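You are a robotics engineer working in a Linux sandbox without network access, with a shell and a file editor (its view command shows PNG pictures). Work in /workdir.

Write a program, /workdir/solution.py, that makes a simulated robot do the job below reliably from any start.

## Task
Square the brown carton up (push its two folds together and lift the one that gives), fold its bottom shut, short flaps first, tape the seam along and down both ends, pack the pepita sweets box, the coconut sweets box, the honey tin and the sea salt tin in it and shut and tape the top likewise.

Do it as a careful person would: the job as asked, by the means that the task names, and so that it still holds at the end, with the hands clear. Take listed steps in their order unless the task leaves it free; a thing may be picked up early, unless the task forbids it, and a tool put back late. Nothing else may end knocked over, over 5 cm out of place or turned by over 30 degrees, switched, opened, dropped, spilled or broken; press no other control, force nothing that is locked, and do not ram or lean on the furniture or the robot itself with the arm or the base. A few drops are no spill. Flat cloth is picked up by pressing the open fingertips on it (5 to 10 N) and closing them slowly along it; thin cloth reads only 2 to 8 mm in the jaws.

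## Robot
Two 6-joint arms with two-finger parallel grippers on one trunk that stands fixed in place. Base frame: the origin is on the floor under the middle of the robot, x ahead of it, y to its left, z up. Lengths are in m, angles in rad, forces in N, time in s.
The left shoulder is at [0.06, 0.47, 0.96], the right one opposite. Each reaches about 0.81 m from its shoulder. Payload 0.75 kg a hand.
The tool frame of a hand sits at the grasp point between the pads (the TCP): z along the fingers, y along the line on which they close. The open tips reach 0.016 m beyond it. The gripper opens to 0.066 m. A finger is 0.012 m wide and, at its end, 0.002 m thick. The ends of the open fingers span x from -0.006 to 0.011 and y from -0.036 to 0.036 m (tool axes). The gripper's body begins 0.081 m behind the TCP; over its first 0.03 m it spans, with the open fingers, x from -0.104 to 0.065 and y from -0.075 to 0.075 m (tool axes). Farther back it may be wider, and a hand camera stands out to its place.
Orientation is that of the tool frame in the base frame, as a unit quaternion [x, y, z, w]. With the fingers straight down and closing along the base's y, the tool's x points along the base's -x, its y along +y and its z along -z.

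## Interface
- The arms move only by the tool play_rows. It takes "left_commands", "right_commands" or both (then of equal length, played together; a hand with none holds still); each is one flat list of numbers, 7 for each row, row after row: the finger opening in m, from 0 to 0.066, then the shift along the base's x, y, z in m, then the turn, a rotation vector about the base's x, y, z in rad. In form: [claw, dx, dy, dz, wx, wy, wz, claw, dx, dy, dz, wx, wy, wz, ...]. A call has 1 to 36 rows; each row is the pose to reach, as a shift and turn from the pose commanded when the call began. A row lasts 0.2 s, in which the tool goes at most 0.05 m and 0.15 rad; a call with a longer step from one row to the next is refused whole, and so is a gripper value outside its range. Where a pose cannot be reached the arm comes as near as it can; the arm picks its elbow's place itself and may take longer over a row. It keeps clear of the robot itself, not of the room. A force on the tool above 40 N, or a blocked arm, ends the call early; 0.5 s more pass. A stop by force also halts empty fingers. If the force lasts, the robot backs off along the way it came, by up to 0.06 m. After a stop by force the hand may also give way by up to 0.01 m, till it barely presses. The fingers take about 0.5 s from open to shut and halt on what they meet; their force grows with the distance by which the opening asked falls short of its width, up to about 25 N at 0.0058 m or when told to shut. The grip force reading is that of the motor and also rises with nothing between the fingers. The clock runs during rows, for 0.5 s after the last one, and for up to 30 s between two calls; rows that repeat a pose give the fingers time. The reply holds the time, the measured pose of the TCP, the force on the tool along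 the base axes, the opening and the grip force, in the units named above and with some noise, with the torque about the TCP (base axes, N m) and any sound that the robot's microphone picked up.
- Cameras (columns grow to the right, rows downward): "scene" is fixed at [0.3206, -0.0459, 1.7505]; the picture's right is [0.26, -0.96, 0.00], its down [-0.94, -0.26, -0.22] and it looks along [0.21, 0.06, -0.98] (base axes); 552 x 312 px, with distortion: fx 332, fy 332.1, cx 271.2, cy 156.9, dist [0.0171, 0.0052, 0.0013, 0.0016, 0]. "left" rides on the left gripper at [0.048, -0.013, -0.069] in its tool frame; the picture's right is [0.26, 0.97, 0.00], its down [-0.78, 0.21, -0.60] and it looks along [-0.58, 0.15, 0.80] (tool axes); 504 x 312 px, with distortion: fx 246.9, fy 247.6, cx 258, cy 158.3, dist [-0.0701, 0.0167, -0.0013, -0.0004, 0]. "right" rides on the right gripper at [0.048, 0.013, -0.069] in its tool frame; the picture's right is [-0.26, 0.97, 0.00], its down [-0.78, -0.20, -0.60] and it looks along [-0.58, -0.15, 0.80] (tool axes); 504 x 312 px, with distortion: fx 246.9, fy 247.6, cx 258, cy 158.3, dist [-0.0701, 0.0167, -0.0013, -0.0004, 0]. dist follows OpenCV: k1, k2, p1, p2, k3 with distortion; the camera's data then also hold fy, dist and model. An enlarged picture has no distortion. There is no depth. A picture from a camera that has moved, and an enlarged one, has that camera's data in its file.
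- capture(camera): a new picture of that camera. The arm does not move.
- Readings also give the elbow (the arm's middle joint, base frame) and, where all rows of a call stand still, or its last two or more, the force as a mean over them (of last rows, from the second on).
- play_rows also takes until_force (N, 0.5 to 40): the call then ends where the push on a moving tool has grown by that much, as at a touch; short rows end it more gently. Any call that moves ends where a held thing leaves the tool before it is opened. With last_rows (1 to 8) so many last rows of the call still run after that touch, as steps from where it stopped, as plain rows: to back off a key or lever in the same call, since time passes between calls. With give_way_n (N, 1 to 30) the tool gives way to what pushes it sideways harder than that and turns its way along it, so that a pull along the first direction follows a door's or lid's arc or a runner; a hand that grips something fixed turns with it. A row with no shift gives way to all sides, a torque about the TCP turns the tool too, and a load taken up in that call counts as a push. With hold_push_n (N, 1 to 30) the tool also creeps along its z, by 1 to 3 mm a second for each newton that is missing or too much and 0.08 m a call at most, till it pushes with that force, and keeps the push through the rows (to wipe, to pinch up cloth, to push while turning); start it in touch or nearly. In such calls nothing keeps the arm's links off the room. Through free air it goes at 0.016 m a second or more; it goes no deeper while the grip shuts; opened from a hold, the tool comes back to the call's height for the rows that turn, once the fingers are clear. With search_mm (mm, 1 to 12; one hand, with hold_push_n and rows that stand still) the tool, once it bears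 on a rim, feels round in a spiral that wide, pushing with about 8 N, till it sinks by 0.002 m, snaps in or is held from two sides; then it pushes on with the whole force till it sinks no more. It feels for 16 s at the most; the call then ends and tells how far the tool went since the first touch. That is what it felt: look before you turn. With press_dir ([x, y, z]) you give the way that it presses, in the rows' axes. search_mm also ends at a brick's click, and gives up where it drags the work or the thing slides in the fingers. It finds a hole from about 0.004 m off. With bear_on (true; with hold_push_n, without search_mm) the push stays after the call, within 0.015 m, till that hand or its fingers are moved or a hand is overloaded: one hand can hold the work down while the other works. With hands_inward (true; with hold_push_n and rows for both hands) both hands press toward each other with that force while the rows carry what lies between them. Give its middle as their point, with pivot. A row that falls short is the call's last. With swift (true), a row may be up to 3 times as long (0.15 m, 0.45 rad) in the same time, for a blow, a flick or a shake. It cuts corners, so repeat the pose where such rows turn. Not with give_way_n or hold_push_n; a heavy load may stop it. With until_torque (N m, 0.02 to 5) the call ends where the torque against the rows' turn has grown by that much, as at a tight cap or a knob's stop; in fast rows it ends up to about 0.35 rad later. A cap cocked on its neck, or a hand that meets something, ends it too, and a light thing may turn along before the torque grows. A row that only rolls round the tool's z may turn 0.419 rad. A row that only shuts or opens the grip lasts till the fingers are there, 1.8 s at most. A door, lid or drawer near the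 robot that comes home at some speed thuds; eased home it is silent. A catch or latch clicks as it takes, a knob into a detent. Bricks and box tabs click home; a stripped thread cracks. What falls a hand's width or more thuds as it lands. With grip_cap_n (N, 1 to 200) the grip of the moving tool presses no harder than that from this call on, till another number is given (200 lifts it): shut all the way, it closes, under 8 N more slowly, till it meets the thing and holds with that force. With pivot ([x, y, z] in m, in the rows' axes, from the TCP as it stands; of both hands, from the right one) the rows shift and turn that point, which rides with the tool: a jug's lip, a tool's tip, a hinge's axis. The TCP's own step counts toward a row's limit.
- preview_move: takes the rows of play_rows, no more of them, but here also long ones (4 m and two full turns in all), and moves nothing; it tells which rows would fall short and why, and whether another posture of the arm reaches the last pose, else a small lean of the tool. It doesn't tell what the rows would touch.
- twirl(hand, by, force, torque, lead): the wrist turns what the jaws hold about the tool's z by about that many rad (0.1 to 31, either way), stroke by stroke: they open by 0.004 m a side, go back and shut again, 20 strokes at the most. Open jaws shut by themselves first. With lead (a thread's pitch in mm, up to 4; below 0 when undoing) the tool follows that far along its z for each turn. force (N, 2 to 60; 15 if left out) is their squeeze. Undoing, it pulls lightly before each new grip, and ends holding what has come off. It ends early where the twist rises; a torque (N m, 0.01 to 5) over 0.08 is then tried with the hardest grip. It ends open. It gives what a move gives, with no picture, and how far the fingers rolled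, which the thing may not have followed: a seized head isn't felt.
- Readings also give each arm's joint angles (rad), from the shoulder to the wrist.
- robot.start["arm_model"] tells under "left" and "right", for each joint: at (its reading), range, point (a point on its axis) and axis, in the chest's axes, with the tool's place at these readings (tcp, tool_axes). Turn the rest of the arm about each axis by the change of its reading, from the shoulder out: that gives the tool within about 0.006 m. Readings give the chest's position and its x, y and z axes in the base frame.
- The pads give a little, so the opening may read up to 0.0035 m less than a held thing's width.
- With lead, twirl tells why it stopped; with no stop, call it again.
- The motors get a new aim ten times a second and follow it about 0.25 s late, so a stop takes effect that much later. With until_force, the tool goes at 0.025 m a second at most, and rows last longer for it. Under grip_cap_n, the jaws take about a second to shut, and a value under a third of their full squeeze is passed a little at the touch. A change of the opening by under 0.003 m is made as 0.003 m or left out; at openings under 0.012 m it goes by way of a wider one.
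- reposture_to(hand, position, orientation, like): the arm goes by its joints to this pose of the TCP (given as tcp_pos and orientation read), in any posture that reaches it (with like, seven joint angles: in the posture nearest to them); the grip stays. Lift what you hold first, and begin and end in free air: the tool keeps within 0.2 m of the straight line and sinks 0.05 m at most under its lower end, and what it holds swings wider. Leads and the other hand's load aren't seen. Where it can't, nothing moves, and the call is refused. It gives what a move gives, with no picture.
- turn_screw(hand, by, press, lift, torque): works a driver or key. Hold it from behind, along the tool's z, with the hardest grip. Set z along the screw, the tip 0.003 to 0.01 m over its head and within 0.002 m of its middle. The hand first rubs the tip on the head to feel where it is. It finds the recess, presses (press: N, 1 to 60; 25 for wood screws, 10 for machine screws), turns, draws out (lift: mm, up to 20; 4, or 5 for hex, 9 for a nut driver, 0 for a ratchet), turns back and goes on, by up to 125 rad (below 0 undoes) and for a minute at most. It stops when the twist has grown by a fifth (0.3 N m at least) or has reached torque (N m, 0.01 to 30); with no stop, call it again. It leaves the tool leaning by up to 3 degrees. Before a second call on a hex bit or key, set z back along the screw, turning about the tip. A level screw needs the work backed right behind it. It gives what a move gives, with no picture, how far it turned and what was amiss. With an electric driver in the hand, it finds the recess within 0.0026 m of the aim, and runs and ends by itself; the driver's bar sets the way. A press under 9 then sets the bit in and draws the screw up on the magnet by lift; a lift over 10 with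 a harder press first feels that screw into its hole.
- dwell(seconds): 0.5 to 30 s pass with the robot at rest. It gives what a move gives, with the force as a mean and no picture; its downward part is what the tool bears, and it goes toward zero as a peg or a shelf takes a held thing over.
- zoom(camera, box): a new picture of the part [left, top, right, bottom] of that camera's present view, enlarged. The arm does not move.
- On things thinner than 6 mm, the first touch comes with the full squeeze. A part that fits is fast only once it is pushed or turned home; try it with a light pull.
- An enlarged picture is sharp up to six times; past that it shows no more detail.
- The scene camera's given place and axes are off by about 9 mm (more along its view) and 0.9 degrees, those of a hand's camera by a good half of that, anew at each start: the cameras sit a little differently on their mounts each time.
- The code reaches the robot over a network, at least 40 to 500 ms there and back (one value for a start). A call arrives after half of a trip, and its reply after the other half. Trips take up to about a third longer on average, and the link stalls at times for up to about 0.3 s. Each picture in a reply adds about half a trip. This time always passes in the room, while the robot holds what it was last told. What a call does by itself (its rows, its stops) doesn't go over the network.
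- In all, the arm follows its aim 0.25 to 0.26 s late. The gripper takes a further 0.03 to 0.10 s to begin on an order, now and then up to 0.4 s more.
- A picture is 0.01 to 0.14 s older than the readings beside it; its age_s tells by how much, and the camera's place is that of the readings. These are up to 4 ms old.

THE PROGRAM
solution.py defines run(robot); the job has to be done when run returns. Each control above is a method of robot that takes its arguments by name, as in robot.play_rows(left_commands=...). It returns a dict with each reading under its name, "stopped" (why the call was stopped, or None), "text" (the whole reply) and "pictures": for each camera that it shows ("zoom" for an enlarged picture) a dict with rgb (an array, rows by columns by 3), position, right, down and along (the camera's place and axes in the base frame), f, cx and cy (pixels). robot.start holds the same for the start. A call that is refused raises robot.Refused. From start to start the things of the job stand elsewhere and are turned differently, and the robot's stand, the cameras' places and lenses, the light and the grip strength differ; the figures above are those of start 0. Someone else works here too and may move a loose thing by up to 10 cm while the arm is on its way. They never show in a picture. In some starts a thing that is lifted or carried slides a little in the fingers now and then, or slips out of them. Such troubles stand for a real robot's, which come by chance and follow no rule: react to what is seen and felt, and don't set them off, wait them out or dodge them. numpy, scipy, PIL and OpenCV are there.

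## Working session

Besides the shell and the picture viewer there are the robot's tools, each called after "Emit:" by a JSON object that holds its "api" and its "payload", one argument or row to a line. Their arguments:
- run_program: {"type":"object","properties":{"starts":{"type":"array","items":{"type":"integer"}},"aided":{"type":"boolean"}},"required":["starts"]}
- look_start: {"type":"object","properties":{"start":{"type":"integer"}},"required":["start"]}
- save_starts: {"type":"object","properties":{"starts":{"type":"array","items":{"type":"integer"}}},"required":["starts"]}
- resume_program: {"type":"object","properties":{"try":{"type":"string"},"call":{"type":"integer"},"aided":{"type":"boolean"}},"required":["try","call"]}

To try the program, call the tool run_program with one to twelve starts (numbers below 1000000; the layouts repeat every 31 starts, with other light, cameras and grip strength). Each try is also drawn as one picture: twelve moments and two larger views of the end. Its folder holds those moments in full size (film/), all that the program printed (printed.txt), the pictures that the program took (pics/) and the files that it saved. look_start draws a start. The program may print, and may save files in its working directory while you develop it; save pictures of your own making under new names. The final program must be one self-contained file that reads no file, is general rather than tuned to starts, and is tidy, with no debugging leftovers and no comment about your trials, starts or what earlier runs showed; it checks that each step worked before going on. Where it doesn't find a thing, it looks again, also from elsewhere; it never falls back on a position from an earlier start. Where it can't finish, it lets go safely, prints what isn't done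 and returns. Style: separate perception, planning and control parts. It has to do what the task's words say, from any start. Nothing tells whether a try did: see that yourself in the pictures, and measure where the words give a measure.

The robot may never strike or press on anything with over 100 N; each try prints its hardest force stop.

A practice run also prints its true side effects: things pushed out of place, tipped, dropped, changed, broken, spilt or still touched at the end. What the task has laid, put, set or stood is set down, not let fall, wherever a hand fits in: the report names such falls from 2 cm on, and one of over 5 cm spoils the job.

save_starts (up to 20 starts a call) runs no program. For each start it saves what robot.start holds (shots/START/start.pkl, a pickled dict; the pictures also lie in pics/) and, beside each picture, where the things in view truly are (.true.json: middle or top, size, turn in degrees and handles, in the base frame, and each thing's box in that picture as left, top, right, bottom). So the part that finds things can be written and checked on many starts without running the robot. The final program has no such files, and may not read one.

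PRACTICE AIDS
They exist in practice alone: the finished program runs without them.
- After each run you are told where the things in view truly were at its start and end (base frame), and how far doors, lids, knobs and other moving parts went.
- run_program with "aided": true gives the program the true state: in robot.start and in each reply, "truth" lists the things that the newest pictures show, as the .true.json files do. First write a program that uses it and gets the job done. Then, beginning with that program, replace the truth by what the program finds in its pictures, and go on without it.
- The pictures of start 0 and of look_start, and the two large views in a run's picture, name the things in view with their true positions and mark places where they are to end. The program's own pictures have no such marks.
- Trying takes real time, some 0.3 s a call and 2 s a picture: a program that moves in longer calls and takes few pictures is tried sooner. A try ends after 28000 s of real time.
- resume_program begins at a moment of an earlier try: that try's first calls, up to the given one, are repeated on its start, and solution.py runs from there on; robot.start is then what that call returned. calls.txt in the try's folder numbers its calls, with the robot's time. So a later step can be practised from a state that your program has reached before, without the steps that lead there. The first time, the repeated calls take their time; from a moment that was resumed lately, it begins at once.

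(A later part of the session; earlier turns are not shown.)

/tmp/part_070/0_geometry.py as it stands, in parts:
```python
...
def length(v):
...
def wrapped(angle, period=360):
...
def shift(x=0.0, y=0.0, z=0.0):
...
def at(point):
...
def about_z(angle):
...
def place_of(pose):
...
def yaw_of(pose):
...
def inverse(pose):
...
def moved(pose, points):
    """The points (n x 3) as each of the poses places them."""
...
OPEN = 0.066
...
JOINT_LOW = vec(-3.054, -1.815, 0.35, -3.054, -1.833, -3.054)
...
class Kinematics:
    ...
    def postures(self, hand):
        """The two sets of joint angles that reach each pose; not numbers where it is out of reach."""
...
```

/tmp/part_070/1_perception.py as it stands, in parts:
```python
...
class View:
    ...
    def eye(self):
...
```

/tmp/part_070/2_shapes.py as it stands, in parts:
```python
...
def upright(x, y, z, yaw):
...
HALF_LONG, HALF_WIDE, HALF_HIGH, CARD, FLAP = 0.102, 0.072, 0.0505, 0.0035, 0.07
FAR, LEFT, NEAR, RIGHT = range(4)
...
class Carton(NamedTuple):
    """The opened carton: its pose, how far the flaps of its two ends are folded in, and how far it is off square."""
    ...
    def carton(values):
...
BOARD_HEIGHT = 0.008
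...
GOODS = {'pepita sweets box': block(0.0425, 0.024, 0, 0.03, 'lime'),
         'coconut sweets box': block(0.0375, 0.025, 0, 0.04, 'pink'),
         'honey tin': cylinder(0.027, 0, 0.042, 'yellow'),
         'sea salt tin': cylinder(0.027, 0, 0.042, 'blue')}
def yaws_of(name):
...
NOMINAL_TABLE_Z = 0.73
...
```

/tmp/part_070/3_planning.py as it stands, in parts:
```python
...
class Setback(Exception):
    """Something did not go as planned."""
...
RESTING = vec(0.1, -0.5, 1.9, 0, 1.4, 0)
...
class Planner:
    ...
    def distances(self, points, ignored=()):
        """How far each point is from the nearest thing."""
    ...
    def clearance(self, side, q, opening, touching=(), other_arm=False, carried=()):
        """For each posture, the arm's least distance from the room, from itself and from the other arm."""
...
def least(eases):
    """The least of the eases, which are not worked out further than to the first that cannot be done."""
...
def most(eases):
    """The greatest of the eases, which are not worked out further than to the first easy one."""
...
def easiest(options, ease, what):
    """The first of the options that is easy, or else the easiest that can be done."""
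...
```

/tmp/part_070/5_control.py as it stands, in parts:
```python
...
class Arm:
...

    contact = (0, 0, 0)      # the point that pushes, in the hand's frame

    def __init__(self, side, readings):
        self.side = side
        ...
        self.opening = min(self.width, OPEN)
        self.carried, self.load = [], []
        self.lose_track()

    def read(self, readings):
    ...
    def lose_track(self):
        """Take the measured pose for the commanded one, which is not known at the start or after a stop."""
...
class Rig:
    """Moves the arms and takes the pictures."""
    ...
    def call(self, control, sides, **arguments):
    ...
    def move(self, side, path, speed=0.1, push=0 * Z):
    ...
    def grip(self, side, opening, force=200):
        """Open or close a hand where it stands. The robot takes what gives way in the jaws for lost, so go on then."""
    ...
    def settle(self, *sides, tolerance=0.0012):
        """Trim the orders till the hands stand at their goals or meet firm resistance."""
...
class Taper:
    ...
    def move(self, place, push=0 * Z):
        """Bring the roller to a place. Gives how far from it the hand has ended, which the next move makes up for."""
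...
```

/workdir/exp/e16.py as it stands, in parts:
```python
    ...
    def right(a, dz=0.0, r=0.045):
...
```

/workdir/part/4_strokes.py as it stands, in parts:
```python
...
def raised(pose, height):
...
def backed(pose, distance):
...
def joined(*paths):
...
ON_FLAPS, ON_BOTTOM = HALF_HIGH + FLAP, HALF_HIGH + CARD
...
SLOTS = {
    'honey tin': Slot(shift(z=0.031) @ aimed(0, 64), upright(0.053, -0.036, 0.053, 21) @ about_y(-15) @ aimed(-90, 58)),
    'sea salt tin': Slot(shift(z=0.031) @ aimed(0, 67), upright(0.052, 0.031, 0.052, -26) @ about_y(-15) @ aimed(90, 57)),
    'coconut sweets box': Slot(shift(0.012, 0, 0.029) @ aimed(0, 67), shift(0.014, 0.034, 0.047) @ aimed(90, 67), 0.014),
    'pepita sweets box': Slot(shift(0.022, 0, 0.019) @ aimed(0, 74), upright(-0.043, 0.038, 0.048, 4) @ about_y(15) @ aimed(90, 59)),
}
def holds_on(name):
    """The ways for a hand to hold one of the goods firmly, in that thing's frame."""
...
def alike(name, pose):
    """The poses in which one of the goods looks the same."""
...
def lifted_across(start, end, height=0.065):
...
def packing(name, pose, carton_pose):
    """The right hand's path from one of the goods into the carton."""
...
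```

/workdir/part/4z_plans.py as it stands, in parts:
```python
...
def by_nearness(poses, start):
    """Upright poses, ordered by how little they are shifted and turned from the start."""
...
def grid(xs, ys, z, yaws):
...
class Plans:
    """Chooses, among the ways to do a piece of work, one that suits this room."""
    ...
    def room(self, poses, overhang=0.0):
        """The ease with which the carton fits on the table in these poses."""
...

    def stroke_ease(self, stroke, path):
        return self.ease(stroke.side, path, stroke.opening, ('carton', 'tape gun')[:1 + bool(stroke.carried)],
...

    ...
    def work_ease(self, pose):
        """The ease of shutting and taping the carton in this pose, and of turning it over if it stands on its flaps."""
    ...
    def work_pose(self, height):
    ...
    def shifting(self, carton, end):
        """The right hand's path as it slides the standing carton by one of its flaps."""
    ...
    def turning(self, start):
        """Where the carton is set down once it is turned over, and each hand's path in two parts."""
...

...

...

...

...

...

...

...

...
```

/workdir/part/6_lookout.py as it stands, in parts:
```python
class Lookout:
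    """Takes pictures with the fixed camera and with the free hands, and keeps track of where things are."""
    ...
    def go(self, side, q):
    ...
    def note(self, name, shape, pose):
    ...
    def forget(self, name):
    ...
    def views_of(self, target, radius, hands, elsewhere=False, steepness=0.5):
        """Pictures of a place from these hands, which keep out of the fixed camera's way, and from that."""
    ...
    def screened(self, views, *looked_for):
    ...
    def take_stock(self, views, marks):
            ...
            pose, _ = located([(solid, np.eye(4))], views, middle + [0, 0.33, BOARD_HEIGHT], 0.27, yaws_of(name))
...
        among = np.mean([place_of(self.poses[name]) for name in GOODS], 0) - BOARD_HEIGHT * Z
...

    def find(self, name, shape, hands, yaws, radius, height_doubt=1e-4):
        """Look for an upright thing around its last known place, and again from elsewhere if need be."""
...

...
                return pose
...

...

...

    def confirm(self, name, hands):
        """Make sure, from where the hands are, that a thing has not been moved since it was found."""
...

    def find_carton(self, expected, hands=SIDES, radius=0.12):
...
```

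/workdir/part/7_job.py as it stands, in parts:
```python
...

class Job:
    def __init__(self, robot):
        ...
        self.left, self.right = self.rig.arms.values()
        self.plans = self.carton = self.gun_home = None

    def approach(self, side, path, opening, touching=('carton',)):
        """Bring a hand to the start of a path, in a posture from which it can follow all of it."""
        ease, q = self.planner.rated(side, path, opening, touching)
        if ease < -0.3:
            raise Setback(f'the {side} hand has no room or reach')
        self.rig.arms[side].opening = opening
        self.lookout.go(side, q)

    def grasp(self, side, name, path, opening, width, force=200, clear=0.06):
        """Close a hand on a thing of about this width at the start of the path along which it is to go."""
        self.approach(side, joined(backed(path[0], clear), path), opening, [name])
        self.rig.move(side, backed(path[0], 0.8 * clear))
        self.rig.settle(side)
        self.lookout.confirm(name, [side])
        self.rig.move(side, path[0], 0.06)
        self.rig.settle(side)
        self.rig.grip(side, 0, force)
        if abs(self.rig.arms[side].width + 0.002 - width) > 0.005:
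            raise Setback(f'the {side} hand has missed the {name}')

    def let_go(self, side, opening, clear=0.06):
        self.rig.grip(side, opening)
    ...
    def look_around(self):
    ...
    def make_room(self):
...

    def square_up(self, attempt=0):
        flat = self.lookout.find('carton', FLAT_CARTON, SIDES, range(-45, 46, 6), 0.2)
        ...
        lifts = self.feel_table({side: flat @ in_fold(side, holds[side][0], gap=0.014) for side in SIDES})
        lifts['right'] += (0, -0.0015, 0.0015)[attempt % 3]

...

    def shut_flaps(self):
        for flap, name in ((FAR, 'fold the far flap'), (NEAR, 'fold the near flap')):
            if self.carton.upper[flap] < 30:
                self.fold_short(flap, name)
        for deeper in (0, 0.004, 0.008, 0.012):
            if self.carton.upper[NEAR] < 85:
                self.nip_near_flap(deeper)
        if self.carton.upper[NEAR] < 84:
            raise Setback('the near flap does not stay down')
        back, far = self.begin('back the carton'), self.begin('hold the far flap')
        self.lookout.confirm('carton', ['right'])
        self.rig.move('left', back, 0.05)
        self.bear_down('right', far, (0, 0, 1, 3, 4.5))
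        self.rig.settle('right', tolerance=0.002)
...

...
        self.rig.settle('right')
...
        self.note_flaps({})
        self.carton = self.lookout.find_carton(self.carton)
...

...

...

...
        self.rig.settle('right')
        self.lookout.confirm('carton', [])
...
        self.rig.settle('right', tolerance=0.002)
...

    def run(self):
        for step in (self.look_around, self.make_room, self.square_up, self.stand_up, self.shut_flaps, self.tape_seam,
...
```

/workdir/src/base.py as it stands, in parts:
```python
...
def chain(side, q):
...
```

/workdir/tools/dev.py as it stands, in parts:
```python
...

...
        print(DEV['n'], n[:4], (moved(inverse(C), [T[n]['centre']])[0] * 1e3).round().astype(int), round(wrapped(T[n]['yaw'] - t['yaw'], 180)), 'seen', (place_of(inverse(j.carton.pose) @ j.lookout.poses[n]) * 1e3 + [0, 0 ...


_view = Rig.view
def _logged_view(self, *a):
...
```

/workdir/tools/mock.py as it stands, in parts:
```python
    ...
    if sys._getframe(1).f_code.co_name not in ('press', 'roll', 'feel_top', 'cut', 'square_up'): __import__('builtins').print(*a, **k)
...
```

```bash
cd /workdir; python3 - <<'E'
p='/workdir/part/4z_plans.py'; s=open(p).read()
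s=s.rstrip('\n')+'''

    def packing_pose(self):
        """A place for the open carton, so far to the right that the goods can be handed over beside it."""
        poses = grid(np.arange(0.42, 0.57, 0.02), np.arange(-0.34, -0.21, 0.02), self.table_z + ON_BOTTOM, (6, 15))
        return easiest(by_nearness(poses, upright(0.47, -0.3, 0, 12)), lambda pose: least(itertools.chain(
            [self.room(pose)], (self.ease('right', pose @ slot.path, OPEN) for slot in SLOTS.values()))), 'pack the carton')

    def packing_ease(self, name, path):
        return min(self.ease('right', joined(backed(path[0], 0.06), path), OPEN, [*GOODS, 'carton']),
                   self.ease('right', joined(backed(path[0], 0.06), path[:2]), OPEN, [name]))

    def packings(self, name, pose, carton_pose):
        return [packing(name, same, carton_pose) for same in alike(name, pose)]

    def within_reach(self, name, pose, carton_pose):
        """The ease with which the right hand packs one of the goods from this pose."""
        return most(self.packing_ease(name, path) for path in self.packings(name, pose, carton_pose))

    def pack(self, name, pose, carton_pose):
        return easiest(self.packings(name, pose, carton_pose), lambda path: self.packing_ease(name, path), f'pack the {name}')

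    def handing_over(self, name, pose, carton_pose):
        """The left hand's path as it sets one of the goods down where the right hand gets at it."""
        def ease(path):
            return self.ease('left', joined(backed(path[0], 0.06), path, backed(path[-1], 0.06)), OPEN, [name])

        def paths(spot):
            outline = moved(spot, GOODS[name].edges[:, 0])
            if (self.planner.distances(outline, ('table', name)).min() > 0.012
                    and self.within_reach(name, spot, carton_pose) > 0.5):
                ends = [spot] if name.endswith('box') else []
                for (same, hold), turn in itertools.product(grips, (0, 180) if ends else (0, 20, -20)):
                    end = (spot if ends else at(place_of(spot - same)) @ same) @ about_z(turn)
                    yield lifted_across(same, end) @ hold

        grips = [(same, hold) for hold in holds_on(name) for same in alike(name, pose) if ease([same @ hold]) > 0.3]
        spots = grid(np.arange(max(0.33, self.table_front + 0.05), 0.56, 0.03), np.arange(-0.12, 0.08, 0.02), self.table_z,
                     (-20, 0, 20, 40) if name.endswith('box') else [0])
        return easiest((path for spot in by_nearness(spots, upright(0.38, -0.02, 0, 5)) for path in paths(spot)),
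                       lambda path: 1.5 * ease(path), f'hand the {name} over')


'''
open(p,'w').write(s)
p='/workdir/part/6_lookout.py'; s=open(p).read()
s=s.replace('''    def confirm(self''','''    def find_good(self, name, hands):
        """Look for one of the goods, which stands on the board or on the table."""
        for _ in range(2):
            pose = self.find(name, [(GOODS[name], np.eye(4))], hands, yaws_of(name), 0.06)
            on_board = np.abs(place_of(inverse(self.poses['board']) @ pose)).max() < 0.1
            rise = self.table_z + BOARD_HEIGHT * on_board - pose[2, 3]
            if abs(rise) < 0.002:
                return pose
            self.note_good(name, raised(pose, rise))
        return self.poses[name]

    def note_good(self, name, pose):
        self.note(name, [(GOODS[name], np.eye(4))], pose)

    def find_packed(self, name):
        """Look down into the carton for one of the goods. Gives its pose, or None if it is not there."""
        middle = place_of(self.poses['carton'])
        views = self.screened(self.views_of(middle, 0.13, ['right'], steepness=0.97), name)
        pose, match = located([(GOODS[name], np.eye(4))], views, middle + (0.01 - ON_BOTTOM) * Z, 0.08, yaws_of(name),
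                              height_doubt=0.004)
        print('packed %.2f' % match, end=' ')
        return pose if match > 0.3 else None

    def confirm(self''')
s=s.replace("self.note(name, [(solid, np.eye(4))], pose)","self.note_good(name, pose)")
open(p,'w').write(s)
p='/workdir/part/7_job.py'; s=open(p).read()
s=s.replace('''    def run(self):''','''    def move_carton(self, end):
        path = self.plans.shifting(self.carton, end)
        self.grasp('right', 'carton', path, 0.04, CARD)
        self.rig.move('right', path, 0.07)
        self.rig.settle('right')
        self.let_go('right', 0.03)
        self.carton = self.carton._replace(pose=end)
        self.note_flaps({})
        self.carton = self.lookout.find_carton(self.carton)
        compare('moved'); mark('moved')

    def take(self, side, name, path):
        self.grasp(side, name, path, OPEN, np.ptp(GOODS[name].corners[:, 1]), 9 if name.endswith('box') else 16)

    def hand_over(self, name, pose):
        path = self.plans.handing_over(name, pose, self.carton.pose)
        self.lookout.go('right', RESTING)
        self.take('left', name, path)
        self.rig.move('left', path[:-1], 0.08)
        self.rig.move('left', path[-1], 0.05, -2 * Z)
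        self.let_go('left', OPEN)
        self.lookout.note_good(name, path[-1] @ inverse(path[0]) @ pose)
        self.lookout.go('left', RESTING)

    def pack(self, name):
        pose = self.lookout.find_good(name, ['left'])
        if self.plans.within_reach(name, pose, self.carton.pose) < 0.4:
            self.hand_over(name, pose)
        self.lookout.go('left', RESTING)
        path = self.plans.pack(name, self.lookout.find_good(name, ['right']), self.carton.pose)
        self.take('right', name, path)
        self.lookout.forget(name)
        self.rig.move('right', path[:3], 0.08)
        self.rig.settle('right')
        self.lookout.confirm('carton', [])
        mark('over')
        self.bear_down('right', path[3:], (0, 0, 0, 0))
        self.rig.settle('right', tolerance=0.002)
        state('low %.4f' % self.right.width); goods(name)
        self.rig.grip('right', self.right.width + 0.01)
        self.rig.move('right', joined(raised(path[-1], 0.03), path[4:1:-1]))
        self.carton = self.lookout.find_carton(self.carton, ['right'], 0.03)
        pose = self.lookout.find_packed(name)
        if pose is None:
            raise Setback(f'the {name} is not in the carton')
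        self.lookout.poses[name] = pose
        goods(name); mark(name)

    def run(self):''')
open(p,'w').write(s)
p='/workdir/tools/dev.py'; s=open(p).read()
s=s.replace('''_view = Rig.view''','''def goods(*names):
    T = DEV['truth']; j = DEV['job']; t = T['brown carton']; C = upright(*t['centre'], t['yaw']) @ shift(y=-.072); C = upright(*place_of(C)[:2], .73, wrapped(t['yaw'], 180))
    for n in names or GOODS:
        print(DEV['n'], n[:4], (moved(inverse(C), [T[n]['centre']])[0] * 1e3).round().astype(int), round(wrapped(T[n]['yaw'] - t['yaw'], 180)), 'seen', (place_of(inverse(j.carton.pose) @ j.lookout.poses[n]) * 1e3 + [0, 0, 54]).round().astype(int))


_view = Rig.view''')
open(p,'w').write(s)
open('/workdir/tools/mock.py','a').write('''def goods(*a): pass
Lookout.find_packed = lambda self, name: np.eye(4)
''')
E
cat > exp/p1.py <<'E'


def main(job):
    if not DEV['n']:
        job.look_around(); job.make_room(); job.carton = Carton(job.plans.turning(job.plans.work_pose(ON_FLAPS))[0], lower=(90,) * 4); job.note_flaps({})
    job.move_carton(job.plans.packing_pose())
    for name in SLOTS:
        job.pack(name)
    job.move_carton(job.plans.work_pose(ON_BOTTOM)); goods()
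E
tools/mk exp/p1.py; time tools/dry 9 5 18
```

```text
-- 9 moved 230 SETBACK the right hand has no room or reach pack:2069>take:2051>grasp:1780>approach:1774

calls 230 t 432
-- 5 moved 229 SETBACK the right hand has no room or reach pack:2069>take:2051>grasp:1780>approach:1774

calls 229 t 454
-- 18 moved 224 SETBACK the right hand has no room or reach pack:2069>take:2051>grasp:1780>approach:1774

calls 224 t 419
real	0m18.012s
user	0m17.338s
sys	0m0.622s
```

```bash
cd /workdir; sed -i "s/self.approach(side, joined(backed(path\[0\], clear), path), opening, \[name\])/self.approach(side, joined(backed(path[0], clear), path), opening, [name, 'carton'])/" part/7_job.py; tools/mk exp/p1.py; (tools/dry 0 1 2 3 4 5 6 7 8 9 > /tmp/d1 2>&1 &  tools/dry 10 11 12 13 14 15 16 17 18 19 > /tmp/d2 2>&1; wait); cat /tmp/d1 /tmp/d2 | grep -v '^$' | cut -c1-170
```

```text
-- 0 moved moved calls 258 t 485
-- 1 moved 185 SETBACK no room or reach to hand the coconut sweets box over pack:2066>hand_over:2054>handing_over>easiest
calls 185 t 344
-- 2 moved moved calls 259 t 490
-- 3 moved moved calls 258 t 489
-- 4 moved moved calls 252 t 465
-- 5 moved moved calls 258 t 511
-- 6 moved moved calls 258 t 484
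-- 7 moved moved calls 259 t 489
-- 8 moved moved calls 258 t 484
-- 9 moved moved calls 259 t 488
-- 10 moved moved calls 259 t 497
-- 11 moved moved calls 258 t 489
-- 12 moved moved calls 258 t 495
-- 13 moved moved calls 258 t 497
-- 14 moved 180 SETBACK no room or reach to hand the coconut sweets box over pack:2066>hand_over:2054>handing_over>easiest
calls 180 t 335
-- 15 moved moved calls 249 t 465
-- 16 moved moved calls 259 t 492
-- 17 moved moved calls 258 t 485
-- 18 moved moved calls 253 t 472
-- 19 moved moved calls 252 t 472
```

```bash
cd /workdir; tools/mk exp/p1.py 70/9:442; cat > /tmp/m2.py <<'E'
exec(open('/workdir/tools/world.py').read())
for st in (1,14):
    lo=world(st); pl=lo.planner; pl.forget('carton'); pl.forget('honey tin'); pl.forget('sea salt tin'); n='coconut sweets box'; p=lo.poses[n]
    print(st,place_of(p).round(2),round(yaw_of(p)),[blame(pl,'left',joined(backed(s@h,.06),s@h),OPEN,[n]) for h in holds_on(n) for s in alike(n,p)])
E
python3 /tmp/m2.py
```

```text
1 [0.7  0.23 0.74] 79 ['unreachable 0.0', 'unreachable 0.0', 'unreachable 0.0', 'unreachable 0.0', 'unreachable 0.0', 'unreachable 0.0', 'unreachable 0.0', 'unreachable 0.0', 'unreachable 0.0', 'unreachable 0.0', 'unreachable 0.0', 'unreachable 0.0']
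14 [0.65 0.17 0.74] 36 ['unreachable 0.0', 'unreachable 0.0', 'unreachable 0.0', 'unreachable 0.0', 'unreachable 0.8', 'unreachable 0.0', 'unreachable 0.0', 'unreachable 0.0', 'unreachable 0.0', 'unreachable 0.0', 'unreachable 0.8', 'unreachable 0.0']
```

Emit:
{"api": "resume_program", "payload": {
  "try": "070_start9",
  "call": 442,
  "aided": true
}}

```text
start 9: the program ran to its end; ended at 814 s after 111 calls; force stops 0; side effects: none; picture: runs/071_start9/film.png
truly, at the start (base frame, m): pepita sweets box middle [0.494, 0.118, 0.753], turned 83.0 degrees; brown carton inside top [0.504, -0.182, 0.803], turned -85.0 degrees; coconut sweets box middle [0.596, 0.217, 0.758], turned 91.0 degrees; honey tin middle [0.59, 0.112, 0.759], turned 87.0 degrees; sea salt tin middle [0.5, 0.223, 0.759], turned 87.0 degrees; brown carton left bottom flap middle [0.464, -0.155, 0.738], turned to 0.0 degrees (shut 90.0, open 0.0); brown carton front bottom flap middle [0.462, -0.185, 0.732], turned to 0.0 degrees (shut 90.0, open 0.0); brown carton left wall middle [0.546, -0.148, 0.738], turned to 2.0 degrees (shut 90.0, open 0.0); brown carton back bottom flap middle [0.474, -0.325, 0.741], turned to 0.0 degrees (shut 90.0, open 0.0); brown carton back wall middle [0.56, -0.318, 0.741], turned to 178.0 degrees (shut 90.0, open 0.0); brown carton left top flap middle [0.628, -0.142, 0.738], turned to 0.0 degrees (shut 90.0, open 0.0); brown carton front top flap middle [0.634, -0.171, 0.732], turned to 0.0 degrees (shut 90.0, open 0.0)
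truly, at the end (base frame, m): brown carton middle [0.537, -0.237, 0.782], turned 15.0 degrees; pepita sweets box middle [0.494, 0.118, 0.753], turned 83.0 degrees; coconut sweets box middle [0.596, 0.217, 0.758], turned 91.0 degrees; honey tin middle [0.637, -0.324, 0.758], turned 3.0 degrees; sea salt tin middle [0.501, -0.077, 0.751], turned 67.0 degrees; brown carton front top flap middle [0.537, -0.237, 0.869], turned to 1.1 degrees (shut 90.0, open 0.0); parts board middle [0.545, 0.165, 0.734], turned 87.0 degrees; brown carton front bottom flap middle [0.546, -0.271, 0.732], turned to 90.2 degrees (shut 90.0, open 0.0); brown carton left top flap middle [0.46, -0.332, 0.865], turned to -0.0 degrees (shut 90.0, open 0.0); brown carton left bottom flap middle [0.494, -0.321, 0.736], turned to 89.9 degrees (shut 90.0, open 0.0); brown carton right wall middle [0.657, -0.28, 0.782], turned to 87.5 degrees (shut 90.0, open 0.0); brown carton right top flap middle [0.657, -0.279, 0.865], turned to 0.0 degrees (shut 90.0, open 0.0); brown carton back bottom flap middle [0.57, -0.34, 0.732], turned to 90.2 degrees (shut 90.0, open 0.0); brown carton back wall middle [0.579, -0.374, 0.782], turned to 92.5 degrees (shut 90.0, open 0.0); brown carton back top flap middle [0.58, -0.375, 0.869], turned to -1.3 degrees (shut 90.0, open 0.0)
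truly, parts that move: brown carton left bottom flap turns from 90 (shut) to 0 (open) degrees: 0 at the start, 0 to 90 on the way, 89.9 at the end; brown carton front bottom flap turns from 90 (shut) to 0 (open) degrees: 0 at the start, 0 to 90.3 on the way, 90.2 at the end; brown carton left wall turns from 90 (shut) to 0 (open) degrees: 2 at the start, 2 to 87.5 on the way, 87.5 at the end; brown carton back bottom flap turns from 90 (shut) to 0 (open) degrees: 0 at the start, 0 to 90.4 on the way, 90.2 at the end; brown carton back wall turns from 90 (shut) to 0 (open) degrees: 178 at the start, 92.5 to 178 on the way, 92.5 at the end; brown carton left top flap turns from 90 (shut) to 0 (open) degrees: 0 at the start, 0 to 0 on the way, -0 at the end; brown carton front top flap turns from 90 (shut) to 0 (open) degrees: 0 at the start, 0 to 2.7 on the way, 1.1 at the end; brown carton right bottom flap turns from 90 (shut) to 0 (open) degrees: 90 at the start, 89.9 to 90 on the way, 89.9 at the end
465 t693 moved carton [ 0.564 -0.301  0.784] yaw 15.3 sk -3 fl [ 1  1  0 -2] | true [ 0.537 -0.237  0.782] 15.0 KBF=90 KTF=-1 FBF=90 FTF=1 LBF=90 LW=88 RBF=90
510 low 0.0530 KBF=90 KTF=-1 FBF=90 FTF=1 LBF=90 LW=88 RBF=90 [ 0  0 -1] [-2  2  0] [-1  0  1] [ 0 -1  1]
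510 hone [ 59 -37  43] -4 seen [-10 293   0]
packed 0.73 520 hone [ 74 -38  28] -12 seen [ 71 -38   9]
confirm sea salt tin [ 3.649 -4.012] [  2.448 138.   ]
553 SETBACK the sea salt tin has been moved pack:2069>take:2051>grasp:1783>confirm

calls 553 t 813.2
```

```bash
cd /workdir; cat tools/lib.py; ls runs/071_start9/pics | grep png | tr '\n' ' '
```

```text
import glob, json, pickle, os, sys, time
for _f in sorted(glob.glob('/workdir/part/*.py')):
    exec(compile(open(_f).read(), _f, 'exec'))
np.set_printoptions(precision=4, suppress=True, linewidth=200)
def rundir(n, st=None): return glob.glob('/workdir/runs/%03d_%s' % (n, '*' if st is None else 'start%d' % st))[0]
def save(path, ims, cols=3):
    h, w = max(i.shape[0] for i in ims), max(i.shape[1] for i in ims)
    ims = [np.pad(i, [(0, h - i.shape[0]), (0, w - i.shape[1]), (0, 0)]) for i in ims]
    ims += [ims[0] * 0] * (-len(ims) % cols)
    cv2.imwrite(path, np.vstack([np.hstack(ims[i:i + cols]) for i in range(0, len(ims), cols)])[:, :, ::-1])
def overlay(view, shape, im=None, k=1):
    im = cv2.resize(view.rgb, None, fx=k, fy=k, interpolation=cv2.INTER_CUBIC) if im is None else im
    used, _, ev = edge_evidence(shape, view, 0.006)
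    P = np.vstack([moved(p, s.edges[:, 0]) for s, p in shape])[used]
    for (u, v), e in zip((view.pixels(P) + 0.5) * k - 0.5, ev[:, 25:36].max(1, initial=0)):
        cv2.circle(im, (int(u * 16), int(v * 16)), 12, (0, 255, 255) if e > 0.25 else (255, 0, 255), -1, cv2.LINE_AA, 4)
    return im
import io, zlib
class _U(pickle.Unpickler):
    def persistent_load(self, k): return globals().get(k)
def thaw(b): return _U(io.BytesIO(zlib.decompress(b))).load()
def load(n, st=None): return thaw(open(rundir(n, st) + '/log.bin', 'rb').read())
def views(n, st=None, lo=0, hi=9999):
    """{call: View}"""
    out = {}; es = [e for e in load(n, st)[0] if 'view' in e]
    fs = sorted(glob.glob(rundir(n, st) + '/pics/*.png'), key=lambda f: int(os.path.basename(f).split('_')[0]))[-len(es):]
    for e, f in zip(es, fs):
        if lo <= e['n'] <= hi:
            v = out[e['n']] = e['view']; v.rgb = cv2.imread(f)[:, :, ::-1].copy(); v.smooth = cv2.GaussianBlur(v.rgb.astype(np.float32) / 255, (0, 0), 0.7); v.entry = e
    return out
def job_at(n, st, call=None):
    marks = load(n, st)[1]; return thaw(marks[call or max(marks)])[0]
489_zoom.png 494_right.png 495_zoom.png 509_left.png 512_right.png 513_zoom.png 516_left.png 517_zoom.png 525_left.png 526_zoom.png 540_right.png 541_zoom.png 546_right.png 547_zoom.png 556_zoom.png 565_right.png 566_zoom.png 569_right.png 570_zoom.png 573_left.png 574_zoom.png 580_left.png 581_zoom.png 596_right.png 597_zoom.png 603_right.png 604_zoom.png 
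```

```bash
cd /workdir; cat > /tmp/v.py <<'E'
exec(open('/workdir/tools/lib.py').read())
V=views(71,9); j=job_at(71,9); ks=list(V); print(ks)
print(place_of(j.lookout.poses['sea salt tin']))
save('/tmp/a.png',[overlay(V[k],j.lookout.shapes['sea salt tin']) for k in [ks[12],ks[14],ks[17],ks[18],ks[21],ks[23],ks[24],ks[25],ks[26]]])
E
python3 /tmp/v.py; sed -n 1,75p part/1_perception.py
```

```text
[446, 447, 461, 464, 465, 468, 469, 476, 477, 491, 492, 497, 498, 506, 515, 516, 519, 520, 523, 524, 530, 531, 545, 546, 552, 553]
[ 0.4806 -0.0187  0.7301]
# ======================================================================================================
# Perception: pictures
# ======================================================================================================

# Each colour's range of hue, of saturation and of brightness.
COLOURS = {
    'card': ((20, 44), (0.28, 0.75), (0.03, 1.1)),
    'tape': ((20, 40), (0.61, 1.1), (0.1, 1.1)),
    'yellow': ((36, 54), (0.6, 1.1), (0.2, 1.1)),
    'lime': ((58, 110), (0.28, 1.1), (0.1, 1.1)),
    'blue': ((190, 235), (0.25, 1.1), (0.1, 1.1)),
    'pink': ((-30, 16), (0.16, 1.1), (0.1, 1.1)),
    'red': ((-12, 15), (0.45, 1.1), (0.1, 1.1)),
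    'black': ((-200, 200), (-1, 2), (-1, 0.24)),
    'table': ((62, 170), (0.05, 0.34), (0.14, 1.1)),
}


def within(value, low, high, softness):
    return np.clip(np.minimum(value - low, high - value) / softness + 0.5, 0, 1)


class View:
    """A picture with its camera's pose, and what stood in front of the things when it was taken."""

    def __init__(self, picture, camera, joints=None):
        self.camera, self.joints = camera, joints
        self.rgb = np.ascontiguousarray(picture['rgb'], np.uint8)
        self.size = vec(self.rgb.shape[1], self.rgb.shape[0])
        self.focal = vec(picture['f'], picture.get('fy') or picture['f'])
        self.middle = vec(picture['cx'], picture['cy'])
        self.distortion = np.zeros(5) if picture.get('dist') is None else vec(*picture['dist'])
        self.told_pose = at(picture['position'])
        axes = np.column_stack([picture['right'], picture['down'], picture['along']])
        self.told_pose[:3, :3] = Rotation.from_matrix(axes).as_matrix()
        self.pose = self.told_pose
        self.balls = np.zeros((0, 3)), np.zeros(0)
        self.screens = []
        self.smooth = cv2.GaussianBlur(self.rgb.astype(np.float32) / 255, (0, 0), 0.7)
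        self._colours = {}

    @property
    def eye(self):
        return place_of(self.pose)

    def pixels(self, points):
        local = (points - self.eye) @ self.pose[:3, :3]
        x, y = np.moveaxis(local[..., :2] / np.maximum(local[..., 2:], 1e-4), -1, 0).clip(-9, 9)
        k1, k2, p1, p2, _ = self.distortion
        r2 = np.minimum(x * x + y * y, 2.5)
        gain = 1 + k1 * r2 + k2 * r2 * r2 + 2 * p1 * y + 2 * p2 * x
        return np.stack([x * gain + p2 * r2, y * gain + p1 * r2], -1) * self.focal + self.middle

    def slopes(self, pixels):
        """The directions of the pixels' rays, as x / z and y / z in the camera's axes."""
        lens = np.eye(3)
        lens[:2, :2], lens[:2, 2] = np.diag(self.focal), self.middle
        return cv2.undistortPoints(np.asarray(pixels, float)[:, None], lens, self.distortion)[:, 0]

    def sees(self, points):
        """Whether each point is in the picture and not behind the robot or a screen."""
        pixels = self.pixels(points)
        rays = points - self.eye
        seen = ((pixels > 2) & (pixels < self.size - 3)).all(-1) & (rays @ self.pose[:3, 2] > 0.02)
        centres, radii = self.balls[0] - self.eye, self.balls[1] * 1.15
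        apart = length(centres) > radii + 0.012
        centres, radii = centres[apart], radii[apart]
        along = unit(rays) @ centres.T
        crossed = (length(centres) ** 2 - along ** 2 < radii ** 2) & (along > 0) & (along < length(rays)[:, None])
        for solid, pose in self.screens:
            seen &= ~(solid.entry(pose, self.eye, points) < 1)
        return seen & ~crossed.any(1)

    def colour(self, name):
        """How well each pixel has the colour, from 0 to 1. Overexposed ones are judged leniently."""Traceback (most recent call last):
  File "/tmp/v.py", line 4, in <module>
    save('/tmp/a.png',[overlay(V[k],j.lookout.shapes['sea salt tin']) for k in [ks[12],ks[14],ks[17],ks[18],ks[21],ks[23],ks[24],ks[25],ks[26]]])
                                                                                                                                        ~~^^^^
IndexError: list index out of range
```

View /tmp/a.png

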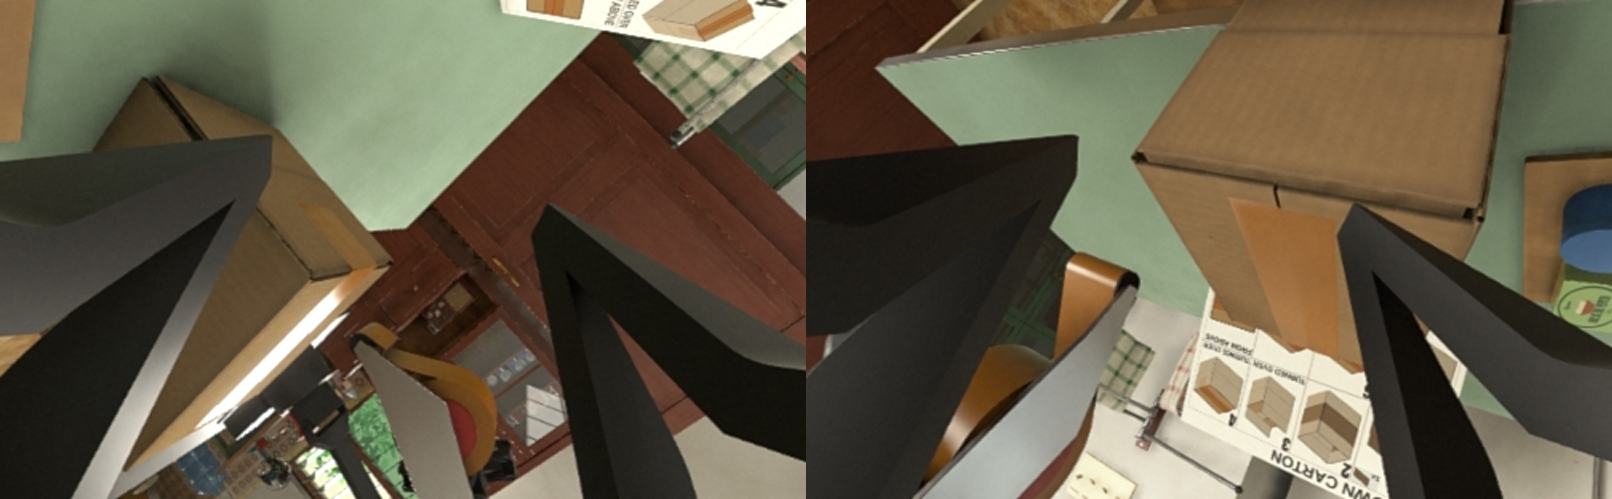

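```bash
cd /workdir; sed -i 's/for k in \[ks.*/for k in (519,520,530,545,546,553)])/' /tmp/v.py; cat >> /tmp/v.py <<'E'
last=None
for e in load(71,9)[0]:
    for t in e.get('truth',[]):
        if t['name']=='sea salt tin' and t['centre']!=last and e['n']>530: last=t['centre']; print(e['n'],last,e['where'][-40:])
E
python3 /tmp/v.py
```

```text
[446, 447, 461, 464, 465, 468, 469, 476, 477, 491, 492, 497, 498, 506, 515, 516, 519, 520, 523, 524, 530, 531, 545, 546, 552, 553]
[ 0.4806 -0.0187  0.7301]
531 [0.5, 0.223, 0.759] :2051>grasp:1783>confirm>scene_view>view
536 [0.499, 0.221, 0.759] hand_over:2056>take:2051>grasp:1786>grip
537 [0.48, -0.025, 0.819] pack:2066>hand_over:2057>move
538 [0.478, -0.022, 0.751] pack:2066>hand_over:2058>move
548 [0.501, -0.077, 0.751] pack:2069>take:2051>grasp:1781>move
```

View /tmp/a.png

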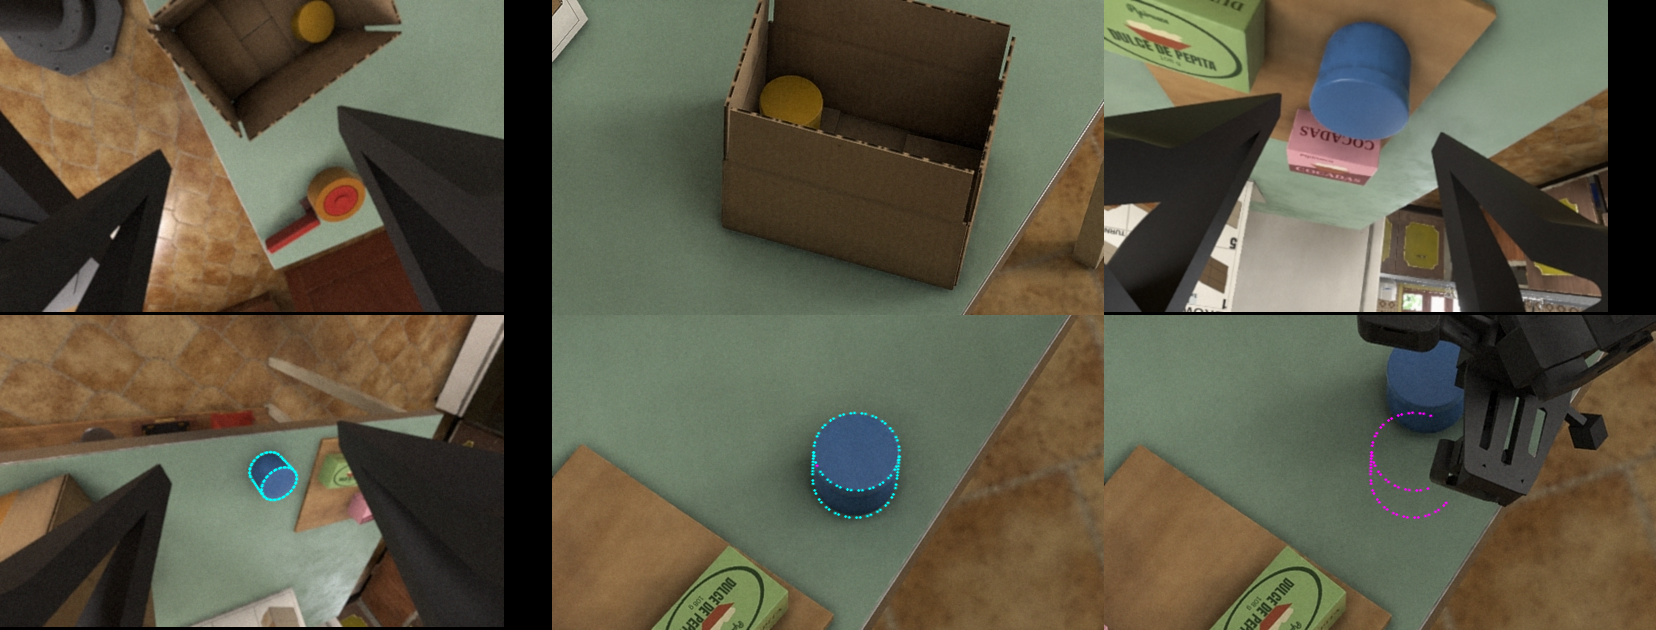

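```bash
cd /workdir; python3 - <<'E'
p='/workdir/part/7_job.py'; s=open(p).read()
s=s.replace('''        self.plans = self.carton = self.gun_home = None
''','''        self.plans = self.carton = self.gun_home = None

    def attempt(self, step, *arguments):
        """Do a step. After a setback the hands withdraw, and the step begins again from what is seen then."""
        for self.setbacks in range(TRIES):
            try:
                step(*arguments)
                return True
            except Setback as setback:
                print(f'Setback: {setback}')
                self.withdraw()
        return False

    def withdraw(self):
        for side, arm in self.rig.arms.items():
            with contextlib.suppress(Setback):
                if arm.width > arm.opening + 0.0005:
                    self.rig.grip(side, min(arm.width + 0.02, OPEN))
                arm.hold_nothing()
                self.rig.move(side, self.plans.retreat(side, arm.goal, arm.opening), 0.06)
            with contextlib.suppress(Setback):
                self.lookout.go(side, RESTING)
''')
s=s.replace("class Job:","TRIES = 5\n\n\nclass Job:")
s=s.replace("def square_up(self, attempt=0):","def square_up(self):").replace("[attempt % 3]","[self.setbacks % 3]")
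s=s.replace("        self.plans = self.carton = self.gun_home = None\n","        self.plans = Plans(self.planner, NOMINAL_TABLE_Z, 0.0)\n        self.carton = self.gun_home = None\n        self.setbacks = 0\n")
s=s.replace('''        self.rig.settle(side)
        self.rig.grip(side, 0, force)''','''        self.rig.settle(side)
        if name in GOODS:
            self.lookout.confirm(name, [side])
        self.rig.grip(side, 0, force)''')
s=s[:s.index("    def run(self):")]+'''    def steps(self):
        yield 'find the things', self.look_around
        yield 'make room', self.make_room
        yield 'square the carton up', self.square_up
        yield 'stand it up', self.stand_up
        yield 'shut and tape its bottom', self.seal, ON_FLAPS
        yield 'turn it over', self.turn_over
        yield 'move it to be packed', self.move_for_packing
        for name in SLOTS:
            yield f'pack the {name}', self.pack, name
        yield 'shut and tape its top', self.seal, ON_BOTTOM

    def run(self, first=0):
        steps = list(self.steps())[first:]
        while steps and self.attempt(*steps[0][1:]):
            mark(steps[0][0]); compare(steps[0][0][:12])
            del steps[0]
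        self.withdraw()
        print('Not done: ' + '; '.join(step[0] for step in steps) if steps else 'The carton is packed and taped shut.')


def run(robot):
    Job(robot).run()
'''
s=s.replace('''    def take(self''','''    def move_for_packing(self):
        self.carton = self.lookout.find_carton(self.carton) if self.setbacks else self.carton
        self.move_carton(self.plans.packing_pose())

    def keep_in_reach(self, height):
        """Bring the carton to the best place for the work, unless it stands nearly as well."""
        ease = self.plans.work_ease(self.carton.pose)
        if ease < 0.3:
            best = self.plans.work_pose(height)
            if ease < 0.3 * self.plans.work_ease(best):
                self.move_carton(best)

    def seal(self, height):
        self.carton = self.lookout.find_carton(self.carton) if self.setbacks else self.carton
        self.fold_short_flaps(height)
        self.fold_long_flaps()
        mark('shut')
        self.tape_seam(last=height == ON_BOTTOM)

    def take(self''')
s=s.replace('''    def shut_flaps(self):
        for flap, name in ((FAR, 'fold the far flap'), (NEAR, 'fold the near flap')):
            if self.carton.upper[flap] < 30:
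''','''    def fold_short_flaps(self, height):
        for flap, name in ((FAR, 'fold the far flap'), (NEAR, 'fold the near flap')):
            if self.carton.upper[flap] < 30:
                self.keep_in_reach(height)
''').replace('''            if self.carton.upper[NEAR] < 85:
''','''            if self.carton.upper[NEAR] < 85:
                self.keep_in_reach(height)
''').replace('''does not stay down')
''','''does not stay down')
        self.keep_in_reach(height)

    def fold_long_flaps(self):
''')
open(p,'w').write(s)
p='/workdir/part/5_control.py'; s=open(p).read()
s=s.replace('''    contact = (0, 0, 0)      # the point that pushes, in the hand's frame

''','').replace('''        self.carried, self.load = [], []
        self.lose_track()
''','''        self.hold_nothing()
        self.lose_track()

    def hold_nothing(self):
        self.carried, self.load = [], []
        self.contact = (0, 0, 0)      # the point that pushes, in the hand's frame
''')
open(p,'w').write(s)
p='/workdir/part/4z_plans.py'; s=open(p).read()
s=s.replace('''    def stroke_ease(self''','''    def retreat(self, side, pose, opening):
        """The pose to which a hand best goes straight to get clear of whatever it is at."""
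        def gain(end):
            path = np.linspace(pose, end, 8)
            q = self.planner.arms[side].kinematics.postures(path)[0]
            gaps = self.planner.clearance(side, q, opening, other_arm=True) if (q[1:, 2] > JOINT_LOW[2]).all() else -1
            return np.minimum(gaps, 0.03).mean() - 0.02 * length(place_of(end - pose))

        return max((raised(backed(pose, back), up) for back in (0, 0.03, 0.07) for up in (0, 0.03, 0.07, 0.15)), key=gain)

    def stroke_ease(self''')
open(p,'w').write(s)
open('/workdir/tools/dev.py','a').write("Arm.contact = (0, 0, 0); Job.setbacks = 0\n")
E
cat > exp/s7.py <<'E'


def main(job):
    job.run(FIRST)
    goods()
E
cat > tools/from <<'E'
#!/bin/bash
# from STEP run/start:call...  (0 find 1 room 2 square 3 stand 4 bottom 5 turn 6 move 7-10 pack 11 top)
n=$1; shift; sed "s/FIRST/$n/" /workdir/exp/s7.py > /tmp/from.py; /workdir/tools/mk /tmp/from.py "$@"
E
chmod +x tools/from; tools/mk; time tools/dry 9; tools/from 8 71/9:520
```

```text
-- 9 find the thi make room square the c stand it up creased creased nipped before tape shut and tap turn it over moved move it to b pack the hon pack the sea pack the coc pack the pep moved creased creased nipped before tape shut and tap The carton is packed and taped shut.
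calls 672 t 1205
real	0m13.263s
user	0m12.869s
sys	0m0.588s
```

```bash
cd /workdir; tail -4 solution.py
```

```text
def main(job):
    job.run(8)
    goods()
```

Emit:
{"api": "resume_program", "payload": {
  "try": "071_start9",
  "call": 520,
  "aided": true
}}

```text
start 9: the program ran to its end; ended at 1658 s after 642 calls; force stops 0; side effects: none; picture: runs/072_start9/film.png
truly, at the start (base frame, m): pepita sweets box middle [0.494, 0.118, 0.753], turned 83.0 degrees; brown carton inside top [0.504, -0.182, 0.803], turned -85.0 degrees; coconut sweets box middle [0.596, 0.217, 0.758], turned 91.0 degrees; honey tin middle [0.59, 0.112, 0.759], turned 87.0 degrees; sea salt tin middle [0.5, 0.223, 0.759], turned 87.0 degrees; brown carton left bottom flap middle [0.464, -0.155, 0.738], turned to 0.0 degrees (shut 90.0, open 0.0); brown carton front bottom flap middle [0.462, -0.185, 0.732], turned to 0.0 degrees (shut 90.0, open 0.0); brown carton left wall middle [0.546, -0.148, 0.738], turned to 2.0 degrees (shut 90.0, open 0.0); brown carton back bottom flap middle [0.474, -0.325, 0.741], turned to 0.0 degrees (shut 90.0, open 0.0); brown carton back wall middle [0.56, -0.318, 0.741], turned to 178.0 degrees (shut 90.0, open 0.0); brown carton left top flap middle [0.628, -0.142, 0.738], turned to 0.0 degrees (shut 90.0, open 0.0); brown carton front top flap middle [0.634, -0.171, 0.732], turned to 0.0 degrees (shut 90.0, open 0.0)
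truly, at the end (base frame, m): brown carton middle [0.56, -0.044, 0.782], turned -22.0 degrees
truly, parts that move: brown carton left bottom flap turns from 90 (shut) to 0 (open) degrees: 0 at the start, 0 to 89.9 on the way, 89.7 at the end; brown carton front bottom flap turns from 90 (shut) to 0 (open) degrees: 0 at the start, 0 to 90.2 on the way, 90 at the end; brown carton left wall turns from 90 (shut) to 0 (open) degrees: 2 at the start, 2 to 87.5 on the way, 87.5 at the end; brown carton back bottom flap turns from 90 (shut) to 0 (open) degrees: 0 at the start, 0 to 90.2 on the way, 90 at the end; brown carton back wall turns from 90 (shut) to 0 (open) degrees: 178 at the start, 92.5 to 178 on the way, 92.5 at the end; brown carton left top flap turns from 90 (shut) to 0 (open) degrees: 0 at the start, 0 to 149.9 on the way, 89.7 at the end; brown carton front top flap turns from 90 (shut) to 0 (open) degrees: 0 at the start, 0 to 90.4 on the way, 90 at the end; brown carton back top flap turns from 90 (shut) to 0 (open) degrees: -0.5 at the start, -2.3 to 90.4 on the way, 90 at the end
1  5  5]
872 t1241 nipped carton [ 0.529 -0.096  0.784] yaw -19.9 sk -3 fl [44  1 90 -1] | true [ 0.548 -0.032  0.782] -20.0 KBF=90 KTF=-1 FBF=90 LBF=90 LTF=90 LW=88 RBF=90 RTF=43
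907 SETBACK a flap has jammed attempt:1791>seal:2110>fold_long_flaps:2006>fold_long:1949>bear_down:1946
Setback: a flap has jammed
950 SETBACK a flap has jammed attempt:1791>seal:2110>fold_long_flaps:2006>fold_long:1949>bear_down:1946
Setback: a flap has jammed
989 SETBACK a flap has jammed attempt:1791>seal:2110>fold_long_flaps:2006>fold_long:1949>bear_down:1946
Setback: a flap has jammed
1036 locked KBF=90 KTF=-1 FTF=86 LBF=90 LTF=90 LW=88 RBF=90 RTF=93 [-1  1  5] [2 0 3] [-2  0  3] [ 3 -4 -1]
1053 held KBF=90 KTF=90 FTF=89 LBF=90 LTF=90 LW=88 RBF=90 RTF=90 [-1 -1 10] [ 0 -1 -2] [ 1  0 -2] [ 0  1 -5]
1057 t1498 before tape carton [ 0.539 -0.108  0.784] yaw -21.8 sk -3 fl [89 90 86 91] | true [ 0.56  -0.044  0.782] -22.0 KBF=90 KTF=90 FBF=90 FTF=89 LBF=90 LTF=90 LW=88 RBF=90 RTF=90
1075 hoisted 0.0205 KBF=90 KTF=90 FTF=89 LBF=90 LTF=90 LW=88 RBF=90 RTF=90 [-1  0 12] [ 0  0 -2] [ 1  0 -6] [-2  2 -6]
felt -1.9 0.0205 3.6,3.9,4.2,4.6,4.5,4.6,tw10 [-4 -1  5] 232 rip; 4.3,tw10 [-3 -1 -5] 232 ripsnap, rip; 4.6,tw10 [-3  0 -2] 236 ripsnap, riprip; 2.6,tw10 [-12   6   8] 232 ripsnap, ripriprip; [0.56, -0.044, 0.782]
6.6,7.7,7.5,9.6,tw3 [ 8 -4 -8] 208 ; 6.2,6.5,6.2,9.7,tw9 [1 0 2] 217 ; 10.5,tw9 [ 7 -4 -1] 220 ; 11.6,tw9 [11 -4 -5] 229 ; 8.4,6.5,8.7,10.2,tw12 [-1  1  2] 229 ; 10.4,tw12 [0 0 3] 229 ; 11.2,tw12 [ 6 -2  2] 229 ; 11.7,tw12 [1 0 3] 229 ; 10.7,tw12 [-5  2  3] 229 ; 11.9,tw12 [ 3 -1  2] 229 ; [0.56, -0.044, 0.782]
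9.7,tw12 [ 0 -1  3] 229 ; 11.0,tw12 [ 5 -2  1] 232 snap; 7.7,tw12 [-5  2 -2] 239 snap; 8.5,tw12 [-20   6   9] 217 snap; 12.0,tw12 [12 -4  5] 223 snap; 12.2,tw12 [ 4 -2  3] 226 snap; 11.1,tw12 [-7  0  3] 226 snap; 11.7,tw12 [ 8 -1  3] 226 snap; [0.56, -0.044, 0.782]
3.4,2.8,4.6,4.9,tw-5 [ 8  0 -3] 229 ; 4.3,4.3,5.3,tw-7 [7 1 3] 232 rip; [0.56, -0.044, 0.782]
4.9,tw-7 [ 6  0 -2] 232 rip; 4.0,tw-7 [7 0 0] 232 ripsnap, rip; off ripsnap, ripsnap
1158 t1648 shut and tap carton [ 0.539 -0.107  0.784] yaw -21.9 sk -3 fl [87 91 86 92] | true [ 0.56  -0.044  0.782] -22.0 KBF=90 KTF=90 FBF=90 FTF=90 LBF=90 LTF=90 LW=88 RBF=90 RTF=90
The carton is packed and taped shut.
1162 pepi [-49  24  22] -89 seen [  46 -178   10]
1162 coco [10 22 25] 89 seen [  91 -146   10]
1162 hone [ 70 -39  28] -11 seen [ 175 -158    9]
1162 sea  [69 31 28] -49 seen [ 125 -109   10]
calls 1162 t 1658.0
```

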